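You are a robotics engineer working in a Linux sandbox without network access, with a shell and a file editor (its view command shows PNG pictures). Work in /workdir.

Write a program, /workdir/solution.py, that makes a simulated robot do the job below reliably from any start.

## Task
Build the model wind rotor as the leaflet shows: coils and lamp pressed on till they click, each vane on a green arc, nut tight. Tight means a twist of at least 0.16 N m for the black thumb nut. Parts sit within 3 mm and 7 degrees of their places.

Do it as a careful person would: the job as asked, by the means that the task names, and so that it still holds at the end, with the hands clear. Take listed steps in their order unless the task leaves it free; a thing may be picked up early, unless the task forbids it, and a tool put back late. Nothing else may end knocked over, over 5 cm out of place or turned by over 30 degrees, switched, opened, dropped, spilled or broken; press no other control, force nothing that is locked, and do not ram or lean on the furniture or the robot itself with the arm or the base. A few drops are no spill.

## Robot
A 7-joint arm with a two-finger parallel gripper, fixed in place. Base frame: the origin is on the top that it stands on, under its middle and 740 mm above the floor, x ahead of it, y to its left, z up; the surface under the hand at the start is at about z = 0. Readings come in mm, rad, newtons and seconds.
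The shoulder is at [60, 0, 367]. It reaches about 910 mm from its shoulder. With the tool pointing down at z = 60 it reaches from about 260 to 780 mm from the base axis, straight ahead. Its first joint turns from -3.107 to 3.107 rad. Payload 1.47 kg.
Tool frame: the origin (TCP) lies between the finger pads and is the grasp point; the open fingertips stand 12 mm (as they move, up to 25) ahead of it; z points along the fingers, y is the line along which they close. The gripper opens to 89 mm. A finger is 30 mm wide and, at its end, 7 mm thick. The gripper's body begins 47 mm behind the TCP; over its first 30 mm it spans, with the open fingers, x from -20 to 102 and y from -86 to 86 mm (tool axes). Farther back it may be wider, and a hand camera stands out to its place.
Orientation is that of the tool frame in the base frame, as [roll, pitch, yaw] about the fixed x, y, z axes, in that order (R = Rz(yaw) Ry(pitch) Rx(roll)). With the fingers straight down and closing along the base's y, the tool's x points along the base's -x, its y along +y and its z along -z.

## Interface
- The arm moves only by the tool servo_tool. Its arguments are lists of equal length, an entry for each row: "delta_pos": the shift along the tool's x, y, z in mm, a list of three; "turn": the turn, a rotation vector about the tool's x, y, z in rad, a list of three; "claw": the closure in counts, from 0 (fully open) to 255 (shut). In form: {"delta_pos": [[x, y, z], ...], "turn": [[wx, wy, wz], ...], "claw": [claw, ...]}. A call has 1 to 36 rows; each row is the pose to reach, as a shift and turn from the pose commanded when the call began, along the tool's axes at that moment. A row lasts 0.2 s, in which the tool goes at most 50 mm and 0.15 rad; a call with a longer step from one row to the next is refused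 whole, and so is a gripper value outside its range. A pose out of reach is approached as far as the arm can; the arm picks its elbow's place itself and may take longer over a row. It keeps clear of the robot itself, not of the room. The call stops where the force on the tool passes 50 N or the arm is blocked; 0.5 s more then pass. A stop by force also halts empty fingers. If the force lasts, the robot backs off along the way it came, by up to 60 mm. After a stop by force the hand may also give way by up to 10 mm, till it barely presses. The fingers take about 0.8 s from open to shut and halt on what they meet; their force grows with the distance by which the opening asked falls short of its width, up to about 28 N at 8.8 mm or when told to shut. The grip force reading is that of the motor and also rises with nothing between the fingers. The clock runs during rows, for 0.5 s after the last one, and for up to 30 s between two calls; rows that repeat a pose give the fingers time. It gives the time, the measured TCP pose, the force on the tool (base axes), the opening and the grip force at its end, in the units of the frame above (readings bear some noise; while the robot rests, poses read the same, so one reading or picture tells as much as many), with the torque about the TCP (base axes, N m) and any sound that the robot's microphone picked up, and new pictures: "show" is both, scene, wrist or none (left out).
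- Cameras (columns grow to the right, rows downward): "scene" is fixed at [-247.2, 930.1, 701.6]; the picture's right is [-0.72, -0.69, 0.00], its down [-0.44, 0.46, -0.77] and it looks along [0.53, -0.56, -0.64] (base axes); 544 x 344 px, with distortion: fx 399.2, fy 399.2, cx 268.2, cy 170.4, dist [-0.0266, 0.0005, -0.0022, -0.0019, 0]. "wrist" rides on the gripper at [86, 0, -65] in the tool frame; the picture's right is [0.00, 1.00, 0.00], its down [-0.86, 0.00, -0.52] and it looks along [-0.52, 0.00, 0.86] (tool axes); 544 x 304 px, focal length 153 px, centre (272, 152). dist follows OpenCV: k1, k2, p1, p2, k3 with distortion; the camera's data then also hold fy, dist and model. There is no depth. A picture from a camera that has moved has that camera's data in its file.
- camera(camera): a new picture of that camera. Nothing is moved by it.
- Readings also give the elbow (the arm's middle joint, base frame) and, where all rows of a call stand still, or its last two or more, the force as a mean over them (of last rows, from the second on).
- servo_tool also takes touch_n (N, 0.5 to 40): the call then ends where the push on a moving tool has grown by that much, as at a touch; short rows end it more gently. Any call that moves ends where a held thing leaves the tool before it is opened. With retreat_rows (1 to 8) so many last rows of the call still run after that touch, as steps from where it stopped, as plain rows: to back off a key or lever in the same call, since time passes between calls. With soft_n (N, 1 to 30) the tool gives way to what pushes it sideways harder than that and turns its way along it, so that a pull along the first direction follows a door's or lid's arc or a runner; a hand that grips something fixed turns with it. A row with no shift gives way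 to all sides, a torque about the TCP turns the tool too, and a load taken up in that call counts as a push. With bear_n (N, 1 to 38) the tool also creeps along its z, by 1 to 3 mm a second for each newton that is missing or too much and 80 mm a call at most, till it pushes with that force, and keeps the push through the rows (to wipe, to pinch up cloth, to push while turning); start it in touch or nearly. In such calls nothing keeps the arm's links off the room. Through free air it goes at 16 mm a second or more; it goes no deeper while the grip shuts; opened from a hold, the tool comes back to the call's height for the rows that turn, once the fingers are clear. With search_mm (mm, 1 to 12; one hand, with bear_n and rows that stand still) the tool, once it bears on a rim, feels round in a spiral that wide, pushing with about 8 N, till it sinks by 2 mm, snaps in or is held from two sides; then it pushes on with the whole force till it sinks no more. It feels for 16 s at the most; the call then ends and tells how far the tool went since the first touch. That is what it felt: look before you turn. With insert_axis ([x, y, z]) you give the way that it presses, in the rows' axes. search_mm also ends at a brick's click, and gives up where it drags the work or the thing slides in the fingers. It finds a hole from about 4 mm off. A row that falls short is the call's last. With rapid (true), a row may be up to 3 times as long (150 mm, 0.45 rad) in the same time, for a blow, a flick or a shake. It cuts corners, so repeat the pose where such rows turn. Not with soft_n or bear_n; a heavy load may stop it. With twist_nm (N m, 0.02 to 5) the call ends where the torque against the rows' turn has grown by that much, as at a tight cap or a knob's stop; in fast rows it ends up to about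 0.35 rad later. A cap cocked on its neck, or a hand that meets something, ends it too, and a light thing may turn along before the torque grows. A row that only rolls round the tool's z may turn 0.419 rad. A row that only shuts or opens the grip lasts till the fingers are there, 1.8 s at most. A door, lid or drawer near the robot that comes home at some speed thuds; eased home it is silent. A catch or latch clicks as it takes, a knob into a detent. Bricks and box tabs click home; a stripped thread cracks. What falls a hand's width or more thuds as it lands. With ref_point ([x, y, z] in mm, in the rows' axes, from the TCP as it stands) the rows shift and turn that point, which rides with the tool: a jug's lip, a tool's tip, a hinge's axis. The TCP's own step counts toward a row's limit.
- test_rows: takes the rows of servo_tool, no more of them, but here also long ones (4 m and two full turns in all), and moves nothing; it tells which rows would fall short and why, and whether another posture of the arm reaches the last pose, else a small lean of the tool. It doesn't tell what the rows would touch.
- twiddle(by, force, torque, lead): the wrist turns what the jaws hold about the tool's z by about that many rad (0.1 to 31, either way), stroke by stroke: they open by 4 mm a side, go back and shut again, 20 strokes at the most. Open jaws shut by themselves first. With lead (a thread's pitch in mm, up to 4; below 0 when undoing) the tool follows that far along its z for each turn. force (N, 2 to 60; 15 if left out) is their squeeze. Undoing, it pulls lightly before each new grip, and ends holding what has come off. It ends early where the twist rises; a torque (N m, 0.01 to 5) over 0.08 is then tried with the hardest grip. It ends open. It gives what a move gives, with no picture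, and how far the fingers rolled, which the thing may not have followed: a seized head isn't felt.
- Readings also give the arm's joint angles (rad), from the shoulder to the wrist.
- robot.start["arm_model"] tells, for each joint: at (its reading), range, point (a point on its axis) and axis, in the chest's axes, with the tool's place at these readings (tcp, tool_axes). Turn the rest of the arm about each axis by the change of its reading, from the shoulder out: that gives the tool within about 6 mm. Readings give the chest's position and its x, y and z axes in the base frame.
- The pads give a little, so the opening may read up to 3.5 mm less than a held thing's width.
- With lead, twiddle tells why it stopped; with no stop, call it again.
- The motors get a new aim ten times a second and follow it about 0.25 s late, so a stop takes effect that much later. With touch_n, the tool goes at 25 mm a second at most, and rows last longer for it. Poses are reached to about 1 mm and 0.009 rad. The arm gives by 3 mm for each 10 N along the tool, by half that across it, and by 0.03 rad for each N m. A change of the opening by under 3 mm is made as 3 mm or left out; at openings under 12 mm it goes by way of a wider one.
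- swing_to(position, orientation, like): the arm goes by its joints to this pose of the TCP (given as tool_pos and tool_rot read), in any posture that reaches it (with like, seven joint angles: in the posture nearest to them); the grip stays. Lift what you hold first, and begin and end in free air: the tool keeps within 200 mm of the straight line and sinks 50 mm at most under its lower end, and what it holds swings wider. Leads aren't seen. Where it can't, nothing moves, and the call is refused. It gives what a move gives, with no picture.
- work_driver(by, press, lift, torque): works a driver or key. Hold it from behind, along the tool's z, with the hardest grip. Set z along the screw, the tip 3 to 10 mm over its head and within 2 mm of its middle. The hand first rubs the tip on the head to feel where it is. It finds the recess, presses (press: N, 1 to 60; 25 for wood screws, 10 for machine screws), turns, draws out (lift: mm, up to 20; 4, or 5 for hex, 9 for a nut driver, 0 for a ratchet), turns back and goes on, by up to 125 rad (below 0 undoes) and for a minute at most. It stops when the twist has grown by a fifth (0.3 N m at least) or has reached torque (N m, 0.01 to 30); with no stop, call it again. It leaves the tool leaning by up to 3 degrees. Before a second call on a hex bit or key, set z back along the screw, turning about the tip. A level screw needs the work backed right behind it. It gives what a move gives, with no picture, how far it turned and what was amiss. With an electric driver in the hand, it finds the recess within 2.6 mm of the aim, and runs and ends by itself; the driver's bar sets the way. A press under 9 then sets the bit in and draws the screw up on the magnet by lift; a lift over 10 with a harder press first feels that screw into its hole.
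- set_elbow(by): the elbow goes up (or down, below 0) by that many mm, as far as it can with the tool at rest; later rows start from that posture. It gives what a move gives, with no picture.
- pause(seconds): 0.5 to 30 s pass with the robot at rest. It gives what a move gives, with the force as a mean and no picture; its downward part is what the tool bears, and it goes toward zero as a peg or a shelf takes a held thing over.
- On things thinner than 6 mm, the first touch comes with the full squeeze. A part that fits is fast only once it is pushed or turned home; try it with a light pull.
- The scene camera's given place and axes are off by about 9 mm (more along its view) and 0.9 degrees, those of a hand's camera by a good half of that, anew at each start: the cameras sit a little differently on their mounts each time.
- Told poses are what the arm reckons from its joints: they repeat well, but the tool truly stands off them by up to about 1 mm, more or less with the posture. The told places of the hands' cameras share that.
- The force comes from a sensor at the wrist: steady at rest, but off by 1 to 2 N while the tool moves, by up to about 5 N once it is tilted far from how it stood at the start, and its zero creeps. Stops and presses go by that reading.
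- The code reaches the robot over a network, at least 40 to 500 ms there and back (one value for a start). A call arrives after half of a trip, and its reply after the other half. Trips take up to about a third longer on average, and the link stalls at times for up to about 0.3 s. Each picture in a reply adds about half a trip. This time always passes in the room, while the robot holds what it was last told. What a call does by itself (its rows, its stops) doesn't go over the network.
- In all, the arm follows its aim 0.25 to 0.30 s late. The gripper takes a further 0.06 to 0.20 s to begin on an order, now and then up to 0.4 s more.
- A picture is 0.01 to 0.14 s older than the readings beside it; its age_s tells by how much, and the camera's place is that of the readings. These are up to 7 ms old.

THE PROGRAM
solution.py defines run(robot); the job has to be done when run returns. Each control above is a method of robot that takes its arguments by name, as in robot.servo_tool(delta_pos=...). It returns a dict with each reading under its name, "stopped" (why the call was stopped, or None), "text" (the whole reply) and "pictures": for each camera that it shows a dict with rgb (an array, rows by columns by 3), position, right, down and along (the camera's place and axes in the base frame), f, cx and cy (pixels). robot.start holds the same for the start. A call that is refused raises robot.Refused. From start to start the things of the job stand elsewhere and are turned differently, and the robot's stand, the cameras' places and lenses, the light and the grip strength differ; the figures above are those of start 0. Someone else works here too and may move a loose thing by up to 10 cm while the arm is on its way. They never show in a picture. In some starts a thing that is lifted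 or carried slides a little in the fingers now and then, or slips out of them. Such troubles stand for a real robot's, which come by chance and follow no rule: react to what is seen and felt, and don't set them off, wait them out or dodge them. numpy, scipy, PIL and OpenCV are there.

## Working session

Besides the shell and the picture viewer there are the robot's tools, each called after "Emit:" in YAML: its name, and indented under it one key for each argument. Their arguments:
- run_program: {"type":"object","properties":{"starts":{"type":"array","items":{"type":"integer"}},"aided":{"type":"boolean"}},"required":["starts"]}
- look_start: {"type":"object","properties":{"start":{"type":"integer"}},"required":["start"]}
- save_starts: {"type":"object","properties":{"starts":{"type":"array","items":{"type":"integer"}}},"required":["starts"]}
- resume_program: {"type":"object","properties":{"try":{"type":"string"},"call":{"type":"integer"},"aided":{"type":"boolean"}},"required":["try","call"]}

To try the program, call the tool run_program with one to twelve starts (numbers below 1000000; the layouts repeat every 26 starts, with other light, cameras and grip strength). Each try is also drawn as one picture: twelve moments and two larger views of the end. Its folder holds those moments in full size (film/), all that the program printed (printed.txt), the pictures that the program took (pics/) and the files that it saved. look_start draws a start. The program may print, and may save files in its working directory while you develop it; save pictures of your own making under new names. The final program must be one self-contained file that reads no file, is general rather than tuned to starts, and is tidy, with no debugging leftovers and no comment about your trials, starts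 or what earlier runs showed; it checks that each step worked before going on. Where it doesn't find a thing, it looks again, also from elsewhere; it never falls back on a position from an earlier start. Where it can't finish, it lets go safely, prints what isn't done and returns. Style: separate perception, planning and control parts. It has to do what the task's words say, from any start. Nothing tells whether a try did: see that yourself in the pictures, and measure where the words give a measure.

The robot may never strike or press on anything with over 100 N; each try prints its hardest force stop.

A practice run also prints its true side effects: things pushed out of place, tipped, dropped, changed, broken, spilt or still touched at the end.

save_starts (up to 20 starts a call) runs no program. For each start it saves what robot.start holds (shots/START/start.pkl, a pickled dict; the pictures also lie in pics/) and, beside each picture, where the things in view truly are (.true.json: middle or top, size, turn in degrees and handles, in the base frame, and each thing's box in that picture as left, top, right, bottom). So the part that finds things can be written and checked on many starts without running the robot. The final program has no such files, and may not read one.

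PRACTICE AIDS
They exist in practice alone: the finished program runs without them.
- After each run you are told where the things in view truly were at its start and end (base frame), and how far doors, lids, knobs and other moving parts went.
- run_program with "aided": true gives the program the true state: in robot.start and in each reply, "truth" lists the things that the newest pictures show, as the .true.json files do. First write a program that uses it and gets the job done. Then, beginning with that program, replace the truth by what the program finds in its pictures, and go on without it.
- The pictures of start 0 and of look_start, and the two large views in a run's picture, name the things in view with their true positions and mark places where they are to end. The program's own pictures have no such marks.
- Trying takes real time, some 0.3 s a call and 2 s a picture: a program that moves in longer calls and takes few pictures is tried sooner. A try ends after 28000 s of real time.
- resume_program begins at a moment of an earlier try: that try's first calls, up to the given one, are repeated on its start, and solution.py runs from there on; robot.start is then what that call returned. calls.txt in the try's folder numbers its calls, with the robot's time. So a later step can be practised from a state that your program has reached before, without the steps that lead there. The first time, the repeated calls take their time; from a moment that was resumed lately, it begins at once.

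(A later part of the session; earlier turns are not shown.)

```bash
cd /workdir && ls && wc -l src/* && cat build.sh
```

```text
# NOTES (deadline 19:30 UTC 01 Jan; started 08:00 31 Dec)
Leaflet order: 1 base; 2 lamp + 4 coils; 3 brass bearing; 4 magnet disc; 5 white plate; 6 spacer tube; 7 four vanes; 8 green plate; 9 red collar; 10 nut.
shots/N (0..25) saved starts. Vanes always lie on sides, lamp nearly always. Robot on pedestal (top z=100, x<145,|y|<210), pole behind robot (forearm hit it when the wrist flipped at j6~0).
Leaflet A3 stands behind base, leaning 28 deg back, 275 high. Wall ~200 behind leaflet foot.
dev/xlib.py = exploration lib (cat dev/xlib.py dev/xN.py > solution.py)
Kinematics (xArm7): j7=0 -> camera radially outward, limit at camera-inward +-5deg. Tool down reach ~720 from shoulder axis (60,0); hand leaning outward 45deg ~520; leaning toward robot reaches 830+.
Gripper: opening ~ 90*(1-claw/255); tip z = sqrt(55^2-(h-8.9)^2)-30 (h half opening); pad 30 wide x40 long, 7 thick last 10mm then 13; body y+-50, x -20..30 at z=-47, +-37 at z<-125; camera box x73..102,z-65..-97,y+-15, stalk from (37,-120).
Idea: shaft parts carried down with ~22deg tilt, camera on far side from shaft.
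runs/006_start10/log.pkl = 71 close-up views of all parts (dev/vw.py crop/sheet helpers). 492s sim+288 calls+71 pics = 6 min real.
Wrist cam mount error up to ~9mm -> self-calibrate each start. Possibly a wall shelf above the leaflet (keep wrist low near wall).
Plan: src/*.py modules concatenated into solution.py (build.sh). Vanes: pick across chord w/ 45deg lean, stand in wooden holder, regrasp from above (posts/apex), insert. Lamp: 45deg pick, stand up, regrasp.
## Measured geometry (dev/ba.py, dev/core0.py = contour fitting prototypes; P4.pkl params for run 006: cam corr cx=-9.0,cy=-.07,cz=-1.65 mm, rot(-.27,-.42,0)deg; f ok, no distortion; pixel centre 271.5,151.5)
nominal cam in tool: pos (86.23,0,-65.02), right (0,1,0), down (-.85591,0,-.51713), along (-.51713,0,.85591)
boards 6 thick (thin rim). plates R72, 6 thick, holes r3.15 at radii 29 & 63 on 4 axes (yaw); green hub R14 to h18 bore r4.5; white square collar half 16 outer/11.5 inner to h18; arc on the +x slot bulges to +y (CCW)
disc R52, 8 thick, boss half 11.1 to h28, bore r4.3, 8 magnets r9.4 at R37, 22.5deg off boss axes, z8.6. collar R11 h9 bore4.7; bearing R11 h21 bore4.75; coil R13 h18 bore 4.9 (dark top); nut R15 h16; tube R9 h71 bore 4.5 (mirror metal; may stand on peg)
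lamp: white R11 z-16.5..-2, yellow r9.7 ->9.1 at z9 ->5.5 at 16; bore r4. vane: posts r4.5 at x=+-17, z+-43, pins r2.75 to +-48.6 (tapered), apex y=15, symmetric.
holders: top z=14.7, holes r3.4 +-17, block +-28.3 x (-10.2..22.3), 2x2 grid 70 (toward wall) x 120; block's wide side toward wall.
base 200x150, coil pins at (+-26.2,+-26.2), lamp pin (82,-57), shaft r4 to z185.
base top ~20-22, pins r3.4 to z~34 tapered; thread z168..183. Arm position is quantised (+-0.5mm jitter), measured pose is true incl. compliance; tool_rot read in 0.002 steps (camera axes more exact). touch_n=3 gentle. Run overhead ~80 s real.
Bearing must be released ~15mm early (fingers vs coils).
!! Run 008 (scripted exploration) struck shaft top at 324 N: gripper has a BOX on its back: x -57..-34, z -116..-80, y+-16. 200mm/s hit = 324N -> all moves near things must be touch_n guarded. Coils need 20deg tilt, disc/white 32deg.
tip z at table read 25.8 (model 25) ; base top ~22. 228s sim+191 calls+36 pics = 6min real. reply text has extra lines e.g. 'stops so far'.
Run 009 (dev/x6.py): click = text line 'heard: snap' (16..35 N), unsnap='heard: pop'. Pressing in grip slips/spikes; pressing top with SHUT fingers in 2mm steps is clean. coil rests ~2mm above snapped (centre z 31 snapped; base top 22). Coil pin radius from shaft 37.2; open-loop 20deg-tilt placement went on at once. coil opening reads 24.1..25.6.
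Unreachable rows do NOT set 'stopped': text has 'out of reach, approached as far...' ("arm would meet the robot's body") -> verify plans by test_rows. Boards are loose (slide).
Stand (same in base frame at all starts): x -125..145, y -125..215, z 60..100; pole (-85,170) r32. Shelf: underside z~650, front edge 80 in front of leaflet foot.
## Design
a_geometry, b_parts (Shape models), c_perception (View, Chart=top-down multi-view map + template match, contour fit), d_planning (analytic IK j3=0, clearance, route), e_control (Arm), f_task. Lines with '#DBG' are stripped for the final build.
Looks with vertical tool (wide FOV), pre-grasp picture verifies, in-hand picture detects slides. Lamp: tilted grasp straight onto its pin, release, press w/ shut fingers. relocate() when no feasible grasp.
build.sh
dev
pics
runs
shots
solution.py
src
src_v1
src_v2
src_v3
start0
v
   186 src/a_geometry.py
   232 src/b_parts.py
   180 src/c_perception.py
   368 src/c_search.py
   195 src/d_planning.py
   264 src/d_qgrips.py
    59 src/dbg.py
   125 src/e_control.py
   367 src/e_worker.py
   353 src/f_task.py
  2329 total
#!/bin/bash
# build.sh : debug build;  build.sh RUN START STEP : resume build (prints the call number);  build.sh final
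cd /workdir
L="src/a_geometry.py src/dbg.py $(ls src/[b-z]_*.py)"
if [ "$1" = final ]; then cat ${L/src\/dbg.py/} | grep -v '#DBG' | sed 's/ if not DBG.resume else None//' > solution.py
else cat $L > solution.py
  if [ -n "$3" ]; then python3 dev/resume.py "$@"; fi
fi
python3 -c "import solution" && wc -l solution.py
```

```bash
cd /workdir && cat src/a_geometry.py src/dbg.py src/b_parts.py
```

```text
import functools
import heapq
import itertools
import math

import cv2
import numpy as np
from scipy import ndimage
from scipy.optimize import linear_sum_assignment
from scipy.spatial import Delaunay
from scipy.spatial.transform import Rotation

# ======================================================================================
# Geometry (mm and rad; a pose is a 4 x 4 matrix)
# ======================================================================================

EX, EY, EZ = np.eye(3)
DEG = math.pi / 180


def norm(v):
    return np.linalg.norm(v, axis=-1)


def unit(v):
    v = np.asarray(v, float)
    return v / np.maximum(norm(v), 1e-12)[..., None]


def wrap(angle, period=2 * math.pi):
    return (angle + period / 2) % period - period / 2


def heading(angle):
    return np.stack([np.cos(angle), np.sin(angle), np.zeros_like(angle)], -1)


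def azimuth(v):
    return math.atan2(v[1], v[0])


def angle_between(a, b):
    return math.acos(np.clip(unit(a) @ unit(b), -1, 1))


def rotation(vector):
    return cv2.Rodrigues(np.asarray(vector, float))[0]


def rotvec(matrix):
    return Rotation.from_matrix(matrix[:3, :3]).as_rotvec()


def axes_from(z, x):
    z = unit(z)
    x = unit(x - z * (z @ x))
    return np.column_stack([x, np.cross(z, x), z])


def make_pose(position=(0, 0, 0), axes=None):
    pose = np.eye(4)
    pose[:3, 3] = position
    if axes is not None:
        pose[:3, :3] = axes[:3, :3]
    return pose


def flat_pose(position, yaw=0.0):
    return make_pose(position, rotation(EZ * yaw))


def spin(vector):
    return make_pose(axes=rotation(vector))


def inverse(pose):
    return np.linalg.inv(pose)


def carry(pose, points):
    return np.asarray(points, float) @ pose[:3, :3].T + pose[:3, 3]


def place_of(pose):
    return pose[:3, 3].copy()


def yaw_of(pose):
    return azimuth(pose[:3, 0])


def shifted(pose, shift):
    return make_pose(pose[:3, 3] + shift, pose)


def turned(pose, vector, about):
    turn = rotation(vector)
    return make_pose(about + turn @ (pose[:3, 3] - about), turn @ pose[:3, :3])


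def turns(count):
    return [spin(EZ * 2 * math.pi * k / count) for k in range(count)]


def column(pose, heights):
    return [shifted(pose, EZ * height) for height in heights]


def at_height(point, z):
    return np.array([point[0], point[1], z], float)


def apart(a, b):
    """Distance between points as seen from above."""
    return norm(np.asarray(a)[..., :2] - np.asarray(b)[..., :2])


def blend(a, b, share):
    turn = rotation(rotvec(b[:3, :3] @ a[:3, :3].T) * share)
    return make_pose(a[:3, 3] + (b[:3, 3] - a[:3, 3]) * share, turn @ a[:3, :3])


def difference(a, b):
    """How far apart two poses are, in mm and in rad."""
    return norm(a[:3, 3] - b[:3, 3]), math.acos(np.clip(((a[:3, :3] * b[:3, :3]).sum() - 1) / 2, -1, 1))


def steps(a, b, length, turn):
    """Poses on the straight way from a to b, without a."""
    shift, angle = difference(a, b)
    count = max(1, math.ceil(max(shift / length, angle / turn)))
    return [blend(a, b, (k + 1) / count) for k in range(count)]


class Box:
    """A solid block."""

    def __init__(self, low, high, frame=np.eye(4)):
        self.low, self.high = np.minimum(low, high) * 1.0, np.maximum(low, high) * 1.0
        self.frame, self.into = frame, inverse(frame)

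    def skeleton(self):
        ends, points = list(zip(self.low, self.high)), []
        for axis, (low, high) in enumerate(ends):
            along = np.linspace(low, high, min(10, 2 + int((high - low) / 6)))
            points += itertools.product(*ends[:axis], along, *ends[axis + 1:])
        return carry(self.frame, np.unique(points, axis=0))

    def hides(self, points, eye, skin):
        start = carry(self.into, points)
        way = carry(self.into, eye) - start + 1e-9
        a, b = (self.low + skin - start) / way, (self.high - skin - start) / way
        return np.minimum(a, b).max(1).clip(0) < np.maximum(a, b).min(1).clip(None, 1)

    def distance(self, points):
        local = carry(self.into, points)
        out = np.maximum(self.low - local, local - self.high)
        return norm(out.clip(0)) + out.max(-1).clip(None, 0)


class Rod:
    """A solid cylinder along z."""

    def __init__(self, radius, low, high, at=(0, 0)):
        self.radius, self.low, self.high, self.at = radius, low, high, np.array(at[:2], float)

    def skeleton(self):
        around = np.linspace(0, 2 * math.pi, int(np.clip(self.radius, 3, 32)), endpoint=False)
        levels = np.linspace(self.low, self.high, min(20, 2 + int((self.high - self.low) / 10)))
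        return np.concatenate([heading(around) * self.radius + at_height(self.at, z) for z in levels])

    def hides(self, points, eye, skin):
        start, way = points[:, :2] - self.at, eye - points + 1e-9
        a, b = (way[:, :2] ** 2).sum(1), (start * way[:, :2]).sum(1)
        root = np.sqrt((b * b - a * ((start ** 2).sum(1) - (self.radius - skin) ** 2)).clip(0))
        low = (self.low + skin - points[:, 2]) / way[:, 2]
        high = (self.high - skin - points[:, 2]) / way[:, 2]
        enter = np.maximum((-b - root) / a, np.minimum(low, high)).clip(0)
        return enter < np.minimum((root - b) / a, np.maximum(low, high)).clip(None, 1)

    def distance(self, points):
        z = points[..., 2]
        out = np.stack([apart(points, self.at) - self.radius, np.maximum(self.low - z, z - self.high)], -1)
        return norm(out.clip(0)) + out.max(-1).clip(None, 0)




class DBG:  #DBG
    trial = None  #DBG
    log, tag, time, truth, stock, resume, points, lines = [], '', 0, None, [], None, {}, []  #DBG
    @staticmethod  #DBG
    def reply(r):  #DBG
        keys = ('time', 'tool_', 'ft_', 'torque', 'opening', 'gripper_f', 'joint', 'elbow', 'chest', 'mean f', 'stops so', 'hardest press')  #DBG
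        DBG.time = r.get('time', 0)  #DBG
        if DBG.time > 3200 or DBG.points and DBG.time > DBG.points[list(DBG.points)[-1]]['time'] + 900: raise RuntimeError('CAP')  #DBG
        extra = [l[:330] for l in r.get('text', '').split('\n') if l and not l.startswith(keys) and 'as was asked' not in l]  #DBG
        if extra: DBG.say('    >', extra)  #DBG
    @staticmethod  #DBG
    def picture(arm, r):  #DBG
        pic = dict(r['pictures']['wrist']); DBG.truth = r.get('truth')  #DBG
        pic.update(tag=DBG.tag, pose=arm.pose, q=arm.joints, opening=arm.opening, truth=r.get('truth'), time=DBG.time, step=max(DBG.points, default=0)); DBG.log.append(pic)  #DBG
    @staticmethod  #DBG
    def note(**k):  #DBG
        if DBG.log: DBG.log[-1].update(k)  #DBG
    @staticmethod  #DBG
    def error(thing):  #DBG
        key = {'vane': 'rotor vane', 'white plate': 'white', 'green plate': 'green'}.get(thing.shape.name, thing.shape.name)  #DBG
        t = min([t for t in DBG.truth or [] if key in t['name']], key=lambda t: norm(thing.middle - t['centre']), default=None)  #DBG
        if not t: return ''  #DBG
        per = {'vane': 180, 'base': 360, 'white plate': 90, 'green plate': 90, 'magnet disc': 90}.get(thing.shape.name)  #DBG
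        return 'ERR%s' % np.round(thing.middle - t['centre'], 1) + (' yaw %.1f' % wrap(yaw_of(thing.pose) / DEG - t['yaw'], per) if per else '') + ' tilt %d' % t['tilt']  #DBG
    @staticmethod  #DBG
    def nearest(sc, pose, op, load=None, ign=()):  #DBG
        if posture(pose) is None: return 'ik'  #DBG
        bodies = [Thing(hand_shape(round(op)), pose)] + ([Thing(load.shape, pose @ load.pose)] if load else [])  #DBG
        g = min((h.gap(t, 30), h.shape.name[:1] + '-' + t.shape.name[:6]) for t in sc.things if t not in ign for h in bodies); c = sc.clearance(pose, op, load, 30, ign)  #DBG
        return 'ok' if c >= 30 else 'arm %.0f' % c if c < g[0] - .1 and g[0] > 0 else '%s %.1f' % (g[1], g[0])  #DBG
    @staticmethod  #DBG
    def why(sc, a, b, op, load):  #DBG
        return [([int(p[2, 3]) for _, p in sc.exits(x, op, load)] or [DBG.nearest(sc, p, op, load) for p in column(x, (0, 23, 45, 90))], posture(x)) for x in (a, b)]  #DBG
    @staticmethod  #DBG
    def say(*a):  #DBG
        DBG.lines.append(' '.join(' '.join(str(np.round(x, 2) if isinstance(x, (float, np.floating)) else np.round(x, 1) if isinstance(x, np.ndarray) else x).split()) for x in (DBG.time, '#%d' % (len(DBG.log) - 1)) + a))  #DBG
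    @staticmethod  #DBG
    def checkpoint(job, k, name):  #DBG
        import copy; DBG.say('=====', k, name)  #DBG
        DBG.points[k] = copy.deepcopy(dict(step=k, time=DBG.time, camera=vars(job.camera), claw=job.arm.claw, aim=job.arm.aim, things=[dict(pose=t.pose, shape=t.shape.name, carrier=t.carrier and job.scene.things.index(t.carrier)) for t in job.scene.things[2:]]))  #DBG
    @staticmethod  #DBG
    def restore(job):  #DBG
        s = DBG.resume  #DBG
        if not s: return 0  #DBG
        job.camera = Camera.__new__(Camera); vars(job.camera).update(s['camera']); job.arm.claw, job.arm.aim = s['claw'], s['aim']  #DBG
        job.scene = DBG.scene(s)  #DBG
        return s['step']  #DBG
    @staticmethod  #DBG
    def scene(s):  #DBG
        scene = Scene(); names = {v.name: v for v in list(globals().values()) if isinstance(v, Shape)}  #DBG
        scene.things += [Thing(names[t['shape']], t['pose']) for t in s['things']]  #DBG
        for a, t in zip(scene.things[2:], s['things']): a.carrier = scene.all(BASE)[0] if t.get('built_in') else t.get('carrier') and scene.things[t['carrier']]  #DBG
        return scene  #DBG
    @staticmethod  #DBG
    def save():  #DBG
        import pickle; pickle.dump(DBG.log, open('log.pkl', 'wb')); pickle.dump(DBG.points, open('points.pkl', 'wb')); open('say.txt', 'w').write('\n'.join(DBG.lines) + '\n')  #DBG
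np.set_printoptions(precision=2, suppress=True, linewidth=170)  #DBG


# ======================================================================================
# Models of the kit's parts, the furniture and the hand
# ======================================================================================

ANY, DARK, LIGHT, GREEN = range(4)  # what tells the inner side of an edge from the outer


class Edge:
    """A crease or a printed line: points, their tangents and the ways that lead outward."""

    def __init__(self, points, tangents, outward, cue):
        self.rows, self.cue = np.stack(np.broadcast_arrays(points, tangents, outward), 1), cue

    def seen_from(self, eye):
        return self.rows


class Flank:
    """The outlines of a cone with foot and head at (radius, z), where its normal's y exceeds facing."""

    def __init__(self, foot, head, at=(0, 0), cue=ANY, facing=-2.0):
        foot, head = np.array(foot, float), np.array(head, float)
        self.profile = foot + np.outer(shares(norm(head - foot) / 3), head - foot)
        self.slope, self.at, self.cue, self.facing = unit(head - foot), at_height(at, 0), cue, facing

    def seen_from(self, eye):
        eye = eye - self.at
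        (radius, z), (dr, dz) = self.profile[0], self.slope
        cosine = (radius * dz - (z - eye[2]) * dr) / (dz * max(norm(eye[:2]), 1e-6))
        sides = [np.zeros((0, 3, 3))]
        for sign in (-1, 1) if abs(cosine) < 1 else ():
            out = heading(azimuth(eye) + sign * math.acos(cosine))
            points = self.at + np.outer(self.profile[:, 0], out) + np.outer(self.profile[:, 1], EZ)
            if out[1] > self.facing:
                sides.append(np.stack(np.broadcast_arrays(points, out * dr + EZ * dz, out * dz - EZ * dr), 1))
        return np.concatenate(sides)


def shares(count):
    count = max(2, int(count))
    return (np.arange(count) + 0.5) / count


def circle(radius, z, at=(0, 0), cue=ANY):
    out = heading(2 * math.pi * shares(np.clip(2.4 * radius, 12, 72)))
    return Edge(out * radius + at_height(at, z), np.cross(EZ, out), out, cue)


def line(a, b, outward, cue=ANY):
    a, b = np.array(a, float), np.array(b, float)
    return Edge(a + np.outer(shares(min(norm(b - a) / 2.5, 30)), b - a), unit(b - a), outward, cue)


def rectangle(x, y, z, cue=ANY):
    return [edge for s in (1, -1) for edge in (line((s * x, 2 - y, z), (s * x, y - 2, z), s * EX, cue),
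                                               line((2 - x, s * y, z), (x - 2, s * y, z), s * EY, cue))]


class Shape:
    """The solids that a thing is made of and the edges that it shows, in its own frame."""

    def __init__(self, name, solids, edges=()):
        self.name, self.solids, self.edges = name, solids, edges
        skeletons = [solid.skeleton() for solid in solids]
        self.points = np.concatenate(skeletons)
        self.core = np.concatenate([0.75 * points + 0.25 * points.mean(0) for points in skeletons])[::1 + len(self.points) // 100]
        self.lows, self.highs = np.swapaxes([(points.min(0) - 2, points.max(0) + 2) for points in skeletons], 0, 1)
        self.bounds = Box(self.points.min(0), self.points.max(0))
        self.middle = (self.bounds.low + self.bounds.high) / 2
        self.size = norm(self.points - self.middle).max()
        self.radius, self.height = norm(self.points[:, :2]).max(), self.bounds.high[2]

    def hides(self, points, eye, skin=0.25):
        return np.any([solid.hides(points, eye, skin) for solid in self.solids], 0)

    def distance(self, points, limit):
        points = points[((points > self.bounds.low - limit) & (points < self.bounds.high + limit)).all(1)]
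        if not len(points):
            return limit
        near = ((points.max(0) > self.lows - limit) & (points.min(0) < self.highs + limit)).all(1)
        return min([limit] + [solid.distance(points).min() for solid in itertools.compress(self.solids, near)])


class Thing:
    """A shape at a pose. Once it is built in, it has a carrier; once it is looked at closely, views."""

    def __init__(self, shape, pose):
        self.shape, self.pose, self.carrier, self.views = shape, pose, None, []

    @property
    def points(self):
        return carry(self.pose, self.shape.points)

    @property
    def top(self):
        return at_height(self.middle, self.points[:, 2].max())

    @property
    def level(self):
        return abs(self.pose[2, 2]) > 0.9999

    @property
    def middle(self):
        return carry(self.pose, self.shape.middle)

    @property
    def upright(self):
        return abs(self.pose[2, 2]) > 0.9

    def gap(self, other, limit):
        """The least distance to another thing, or the limit if that is less."""
        if math.dist(self.middle, other.middle) > self.shape.size + other.shape.size + limit:
            return limit
        mine = inverse(other.pose) @ self.pose
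        limit = other.shape.distance(carry(mine, self.shape.points), limit)
        return self.shape.distance(carry(inverse(mine), other.shape.points), limit) if limit > 0 else limit


def ring(name, radius, height, bore, cue=ANY):
    edges = [circle(radius, height), circle(bore, height, cue=cue), circle(radius, 0), circle(bore, 0),
             Flank((radius, 1), (radius, height - 1))]
    return Shape(name, [Rod(radius, 0, height)], edges)


def lying_poses(shape):
    """The ways in which a part lies along x, with its middle over the origin."""
    height = (shape.bounds.high - shape.middle)[1]
    return [make_pose(EZ * height, axes_from(EX, x)) @ make_pose(-shape.middle) for x in ((EY, -EY) if shape is VANE else [EZ])]


def plate_holes():
    return [circle(3.15, PLATE, heading(k * math.pi / 2) * (SLOT + s * POST)) for k in range(4) for s in (1, -1)]


def base_shape():
    solids = [Box((-100, -75, 0), (100, 75, BASE_TOP)), Rod(3.8, BASE_TOP, SHAFT_TOP)]
    edges = rectangle(100, 75, BASE_TOP - 2) + [Flank((3.8, BASE_TOP + 3), (3.8, SHAFT_TOP - 3)), circle(3.1, SHAFT_TOP)]
    for pin in COIL_PINS + [LAMP_PIN]:
        solids.append(Rod(3, BASE_TOP, PIN_TOP, pin))
        edges.append(Flank((3.3, BASE_TOP + 1), (3.0, PIN_TOP - 3), pin))
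    return Shape("base", solids, edges)


def vane_shape():
    """Two posts with a pin at each end, and a bent wall between them that bulges toward y."""
    bend, centre = 19.0, np.array([0, VANE_APEX - 19.0, 0])
    solids = [Box((bend - 2.2, -4, -VANE_END), (bend - 0.3, 4, VANE_END), flat_pose(centre, math.pi / 2 + angle))
              for angle in np.linspace(-0.87, 0.87, 5)]
    edges = [Flank((bend, 2 - VANE_END), (bend, VANE_END - 2), centre, GREEN, facing=0.35)]
    wall, around = heading(math.pi / 2 + np.linspace(-1.05, 1.05, 14)), heading(2 * math.pi * shares(10))
    for end, radius in itertools.product((EZ, -EZ), (bend, bend - 2)):
        edges.append(Edge(centre + wall * radius + end * VANE_END, np.cross(EZ, wall), end, GREEN))
    for post in (POST * EX, -POST * EX):
        solids += [Rod(POST_RADIUS, -VANE_END, VANE_END, post), Rod(2.5, -VANE_TIP, VANE_TIP, post)]
        edges.append(Flank((POST_RADIUS, 2 - VANE_END), (POST_RADIUS, VANE_END - 2), post, GREEN))
        for s in (1, -1):
            edges.append(Edge(post + around * POST_RADIUS + s * EZ * VANE_END, np.cross(EZ, around), s * EZ, GREEN))
            edges.append(Flank((2.8, s * (VANE_END + 2.2) - 2), (2.8, s * (VANE_END + 2.2) + 2), post, GREEN))
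    return Shape("vane", solids, edges)


def board_shape(name, holders, pegs):
    x, y = 135, 155.3
    solids = [Box((-x, -y, 0), (x, y, BOARD_TOP))] + [Rod(3.5, BOARD_TOP, 27, peg) for peg in pegs]
    for s in (1, -1):
        solids += [Box((s * x, -y, 0), (s * (x - 3.8), y, 10)), Box((-x, s * y, 0), (x, s * (y - 3.8), 10))]
    solids += [Box((-28.3, -10.2, -9), (28.3, 22.3, 0), make_pose(holder)) for holder in holders]
    holes = [circle(3.4, holder[2], holder + s * POST * EX, DARK) for holder in holders for s in (1, -1)]
    return Shape(name, solids, rectangle(x, y, 10) + holes)


def leaflet_shapes():
    """A card that leans back from its foot, toward y; and the room round it, the wall and its shelf, to be kept out of."""
    face = make_pose((0, 0, 5.7), rotation(EX * 60.3 * DEG))
    edges = [line(*carry(face, [(s * 211, 5, 0), (s * 211, 150, 0)]), s * EX, LIGHT) for s in (1, -1)]
    edges.append(line(*carry(face, [(-205, 0, 0), (205, 0, 0)]), -EY, LIGHT))
    return (Shape("leaflet", [Box((-211, 0, -6), (211, 301, 0), face)], edges),
            Shape("backdrop", [Box((-222, 10, -60), (222, 312, 8), face), Box((-900, 180, 0), (900, 600, 600)),
                               Box((-900, -165, 672), (900, 600, 900))]))


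def finger_tip(opening):
    """How far ahead of the TCP the fingers end."""
    return math.sqrt(55 ** 2 - (opening / 2 - 8.9) ** 2) - 29.5


@functools.lru_cache(maxsize=None)
def hand_shape(opening, whole=True):
    """The whole hand, or what its own camera sees of it."""
    half, tip = opening / 2, finger_tip(opening)
    solids = [Box((-20, -50, -125), (30, 50, -47))]
    if whole:
        solids += [Rod(44, -250, -125), Box((-58, -19, -117), (-20, 19, -78)), Box((-38, -45, -125), (38, 45, -77)),
                   Box((73, -15, -97), (102, 15, -62)), Box((30, -15, -130), (90, 15, -90))]
    for s in (1, -1):
        solids += [Box((-15, s * half, tip - 10), (15, s * (half + 7), tip)),
                   Box((-15, s * half, tip - 40), (15, s * (half + 13), tip - 10)),
                   Box((-15, s * (half + 2), tip - 58), (15, s * (half + 26), tip - 40)),
                   Box((-15, s * (half + 2), -95), (15, s * (half + 42), tip - 58))]
    return Shape("hand", solids)


BASE_TOP, PIN_TOP, SHAFT_TOP, BOARD_TOP, PLATE = 22.0, 35.0, 185.0, 6.0, 6.0
SLOT, POST, POST_RADIUS, VANE_APEX, VANE_END, VANE_TIP = 46.0, 17.0, 4.4, 15.1, 43.0, 48.6
PIN_LENGTH = VANE_TIP - VANE_END
COIL_PINS = [np.array([26.3 * a, 26.3 * b, BASE_TOP]) for a in (1, -1) for b in (1, -1)]
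LAMP_PIN = np.array([80.6, -56.2, BASE_TOP])
HOLDERS = [np.array([x, y, 14.3]) for x in (60, -60) for y in (25, 95)]
HOLDER_SEATS = [make_pose(holder + EZ * VANE_END) @ turn for holder in HOLDERS for turn in turns(2)]

BASE, VANE = base_shape(), vane_shape()
VANE_HOLES = Shape("holes", [Box((-25, -8, -VANE_TIP), (25, 8, -VANE_END))], [circle(3.3, -VANE_END, s * POST * EX, DARK) for s in (1, -1)])
COIL, BEARING, TUBE = ring("coil", 12.9, 18, 4.9), ring("bearing", 10.8, 21, 4.75, DARK), ring("spacer tube", 8.8, 71, 4.5)
COLLAR, NUT = ring("collar", 10.8, 9, 4.7), ring("thumb nut", 14.8, 15, 4.25)
LAMP = Shape("lamp", [Rod(10.8, 0, 14), Rod(9.1, 14, 24), Rod(6.8, 24, 32)],
             [circle(10.8, 0), circle(4, 0), circle(10.8, 14), circle(6.8, 32), Flank((10.8, 1), (10.8, 13.5)),
              Flank((9.2, 15), (9.1, 24)), Flank((9.1, 24.5), (6.8, 32))])
DISC = Shape("magnet disc", [Rod(52, 0, 8), Box((-11.1, -11.1, 8), (11.1, 11.1, 28))],
             [circle(52, 8), circle(4.2, 28)] + rectangle(11.1, 11.1, 28)
             + [circle(9.4, 8.6, heading((k + 0.5) * math.pi / 4) * 37) for k in range(8)])
WHITE_PLATE = Shape("white plate", [Rod(72, 0, PLATE), Box((-15.9, -15.9, PLATE), (15.9, 15.9, 18))],
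                    [circle(72.3, PLATE)] + rectangle(15.9, 15.9, 18) + rectangle(11.4, 11.4, 18) + plate_holes())
GREEN_PLATE = Shape("green plate", [Rod(72, 0, PLATE), Rod(13.8, PLATE, 18)],
                    [circle(72, PLATE), circle(13.8, 18), circle(4.45, 18)] + plate_holes())
VANE_BOARD, DISC_BOARD = board_shape("vane board", HOLDERS, []), board_shape("disc board", [], [(85, 110.5)])
LEAFLET, BACKDROP = leaflet_shapes()
ROTOR = Shape("rotor", [Rod(73, 43, 149), Rod(15, 149, SHAFT_TOP)])
TABLE = Shape("table", [Box((-2000, -2000, -100), (2000, 2000, 0))])
STAND = Shape("robot's stand", [Box((-125, -125, 58), (145, 215, 100)), Box((-125, -70, 0), (90, 160, 58)),
                                Rod(32, 100, 900, (-85, 170)), Rod(60, 100, 420, (60, 0))])
```

```bash
cd /workdir && cat src/c_perception.py
```

```text
# ======================================================================================
# Perception: pictures, and the fit of a model's edges to them
# ======================================================================================

# How far a pose may give, along and about the base's x, y and z.
FLAT = np.array([30, 30, 0.01, 1e-4, 1e-4, 0.5])
LEVEL = np.array([30, 30, 10, 1e-4, 1e-4, 0.5])
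FREE = np.array([30, 30, 10, 0.5, 0.5, 0.5])


def sample(image, uv):
    flat = np.zeros((-(-uv.size // 2048) * 1024 + 1024, 2), np.float32)
    flat[:uv.size // 2] = uv.reshape(-1, 2)
    values = cv2.remap(image, flat.reshape(-1, 1024, 2), None, cv2.INTER_CUBIC, borderMode=cv2.BORDER_REPLICATE)
    return values.reshape(len(flat), -1)[:uv.size // 2].reshape(uv.shape[:-1] + image.shape[2:])


TONES = "green", "red", "yellow", "wood", "white", "slate", "dark", "spot", "ground"


def ramp(values, zero, one):
    return ((values - zero) / (one - zero)).clip(0, 1)


def tones_of(rgb, white):
    """For each pixel, how well it fits each of the TONES."""
    logs = np.log((cv2.GaussianBlur(rgb, (0, 0), 0.6) + 4) / (white + 4)).astype(np.float32)
    light, red, blue = np.log(np.exp(logs).mean(-1)), logs[..., 0] - logs[..., 1], logs[..., 2] - logs[..., 1]
    purple, warm = red + blue, red - blue
    usual = cv2.medianBlur((200 + 60 * light).clip(0, 255).astype(np.uint8), 31)
    lighter = light - (usual.astype(np.float32) - 200) / 60
    grey = ramp(purple, -0.07, -0.01) * ramp(purple, 0.35, 0.2) * ramp(abs(warm), 0.4, 0.25)
    return np.dstack([ramp(red, -0.25, -0.45) * ramp(purple, -0.2, -0.35),
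                      ramp(purple, 0.25, 0.5) * ramp(red, 0.3, 0.5),
                      ramp(blue, -0.33, -0.55) * ramp(purple, -0.17, -0.35),
                      ramp(warm, 0.1, 0.28) * ramp(warm, 0.8, 0.6) * ramp(abs(purple + 0.08), 0.25, 0.15) * ramp(light, -1.4, -1),
                      ramp(light, -0.6, -0.35) * ramp(abs(warm), 0.25, 0.12) * ramp(abs(purple), 0.14, 0.05),
                      grey * ramp(warm, -0.05, -0.13) * ramp(light, -1.5, -1.1) * ramp(light, -0.2, -0.45),
                      grey * ramp(light, -0.6, -0.95),
                      ramp(abs(lighter), 0.08, 0.3),
                      ramp(purple, 0.01, -0.04) * ramp(purple, -0.35, -0.2) * ramp(light, -1.7, -1.3)])


def told_pose(picture):
    axes = np.column_stack([picture[key] for key in ("right", "down", "along")])
    return make_pose(picture["position"], Rotation.from_matrix(axes).as_matrix())


class Camera:
    """The hand camera: its told place on the tool, how it truly sits off that, its white and how clear its edges are."""

    def __init__(self, picture, tool):
        self.mount, self.error = inverse(tool) @ told_pose(picture), np.zeros(6)
        self.white, self.clarity = np.full(3, 200.0), 1.0


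class View:
    """One picture of the hand camera."""

    def __init__(self, camera, picture, opening):
        self.camera, self.hand, self.told = camera, hand_shape(round(opening), False), told_pose(picture)
        self.tool = self.told @ inverse(camera.mount)
        self.rgb, self.toned = picture["rgb"].astype(np.float32), None
        self.focal, self.centre = picture["f"], np.array([picture["cx"], picture["cy"]]) - 0.5

    @property
    def pose(self):
        return self.told @ make_pose(self.camera.error[:3], rotation(self.camera.error[3:]))

    @property
    def eye(self):
        return place_of(self.pose)

    def project(self, points):
        local = carry(inverse(self.pose), points)
        return local[..., :2] / local[..., 2:].clip(1e-3) * self.focal + self.centre

    def shows(self, points, others=()):
        """Which points lie in the picture, hidden neither by the hand nor by the other things."""
        seen = np.all(np.abs(self.project(points) - self.centre) < self.centre - 3, 1)
        for thing, skin in [(Thing(self.hand, self.tool), -1.5)] + [(thing, -0.5) for thing in others]:
            into = inverse(thing.pose)
            if seen.any():
                seen[seen] = ~thing.shape.hides(carry(into, points[seen]), carry(into, self.eye), skin)
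        return seen

    @property
    def tones(self):
        if self.toned is None or self.toned[0] is not self.camera.white:
            self.toned = self.camera.white, tones_of(self.rgb, self.camera.white)
        return self.toned[1]

    def slants(self):
        """For each pixel, the way across its edge with the angle doubled; short where there is no clear edge."""
        logs = np.log(cv2.GaussianBlur(self.rgb, (0, 0), 0.6) + 40)
        across = cv2.Sobel(logs, -1, 1, 0) + 1j * cv2.Sobel(logs, -1, 0, 1)
        doubled, energy = (ndimage.gaussian_filter(values.sum(-1), 0.6) for values in (across ** 2, abs(across) ** 2))
        return (np.dstack([doubled.real, doubled.imag]) / (energy[..., None] + 0.1)).astype(np.float32)

    def match(self, thing, shifts, others=()):
        """For each shift of the thing, how well its outline runs along the picture's edges."""
        points, normals, _ = self.outline(thing, others)
        doubled = (normals @ [1, 1j]) ** 2
        found = sample(self.slants, self.project(points + shifts[:, None]))
        return (found[..., 0] @ doubled.real + found[..., 1] @ doubled.imag) / (len(points) + 15)

    def outline(self, thing, others=()):
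        """The thing's edge points in sight: their places, their outward ways in the picture, their cues."""
        eye = carry(inverse(thing.pose), self.eye)
        pieces = [edge.seen_from(eye) for edge in thing.shape.edges]
        cues = np.repeat([edge.cue for edge in thing.shape.edges], [len(piece) for piece in pieces])
        local = np.concatenate(pieces)
        points, (tangents, outward) = carry(thing.pose, local[:, 0]), (local[:, 1:] @ thing.pose[:3, :3].T).swapaxes(0, 1)
        uv = self.project(points)
        normals = unit(self.project(points + 0.1 * tangents) - uv)[:, ::-1] * [1, -1]
        normals *= np.sign(((self.project(points + 0.1 * outward) - uv) * normals).sum(1))[:, None]
        seen = ~thing.shape.hides(local[:, 0], eye) & self.shows(points, others)
        if GREEN in cues:
            rays = unit(local[:, 0] - eye)
            beside = unit(np.cross(rays, local[:, 1]))
            beside *= np.sign((beside * local[:, 2]).sum(1))[:, None]
            seen &= ~thing.shape.hides(eye + 3 * (local[:, 0] + 0.7 * beside - eye), eye, 0)
        return points[seen], normals[seen], cues[seen]

    def nearest_edges(self, points, normals, cues, reach):
        """For each point, how many pixels outward the best edge within reach lies, and its strength."""
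        offsets = np.arange(-reach - 0.75, reach + 0.76, 0.25)
        uv = self.project(points)[:, None] + normals[:, None] * offsets[:, None]
        sideways = (normals[:, ::-1] * [0.6, -0.6])[:, None]
        profile = sum(sample(self.rgb, uv + k * sideways) for k in (-1, 0, 1)) / 3
        strength = edge_strength(profile[:, :-4], profile[:, 4:], cues[:, None])
        before, here, after = strength[:, :-2], strength[:, 1:-1], strength[:, 2:]
        offsets = offsets[3:-3] + 0.125 * (before - after) / np.minimum(before - 2 * here + after, -1e-6)
        peaks = here * ((here >= before) & (here >= after))
        best = np.arange(len(points)), (peaks / (1 + (offsets / reach) ** 2)).argmax(1)
        return offsets[best].clip(-reach, reach), peaks[best].clip(0, 1)


def edge_strength(inner, outer, cues):
    """About 1 where the colours on the two sides make a clear edge of the cue's kind."""
    step = (outer - inner) / (6 + 0.06 * (outer + inner).mean(-1, keepdims=True))
    return np.choose(cues, [norm(step) / 1.7, step.mean(-1), -step.mean(-1), step @ [1.25, -1.1, 0]])


def fit(things, views, give, reaches=(3, 2, 1.5), others=(), calibrate=False, frame=np.eye(3)):
    """Moves the things, and if asked the camera's error, till the edges lie on those of the views."""
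    camera = views[0].camera
    stiffness = 1 / np.concatenate([np.tile(give, len(things)), [6] * 3 + [0.012] * 3]) ** 2
    moved = np.concatenate([np.zeros(6 * len(things)), camera.error * calibrate])
    for reach in reaches:
        rows, misses, trust = [], [], []
        for (k, thing), view in itertools.product(enumerate(things), views):
            points, normals, cues = view.outline(thing, others)
            offsets, strength = view.nearest_edges(points, normals, cues, reach)
            axes, rays = view.pose[:3, :3], carry(inverse(view.pose), points)
            slope = np.column_stack([normals, -(normals * rays[:, :2]).sum(1) / rays[:, 2]]) * view.focal / rays[:, 2:]
            row = np.zeros((len(points), len(moved)))
            pull = slope @ axes.T
            row[:, 6 * k:6 * k + 6] = np.hstack([pull @ frame, np.cross(points - thing.middle, pull) @ frame])
            row[:, -6:] = -np.hstack([slope, np.cross(rays, slope)]) * calibrate
            rows.append(row), misses.append(offsets), trust.append(strength ** 2)
        rows, misses, trust = map(np.concatenate, (rows, misses, trust))
        step = np.zeros(len(moved))
        for spread in reach * np.array([1, 0.5, 0.35, 0.3]):
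            weighted = rows.T * trust / (1 + ((misses - rows @ step) / spread) ** 2) ** 2
            step = np.linalg.solve(weighted @ rows + np.diag(stiffness), weighted @ misses - stiffness * moved)
        moved += step
        camera.error += step[-6:]
        for thing, change in zip(things, step.reshape(-1, 6)):
            thing.pose = shifted(turned(thing.pose, frame @ change[3:], thing.middle), frame @ change[:3])


def agreement(thing, view, others=()):
    """The share of the thing's edges in sight that the picture bears out."""
    points, normals, cues = view.outline(thing, others)
    offsets, strength = view.nearest_edges(points, normals, cues, 1.5)
    return (strength * np.exp(-(offsets / 0.8) ** 2)).sum() / (len(points) + 3) / view.camera.clarity
```

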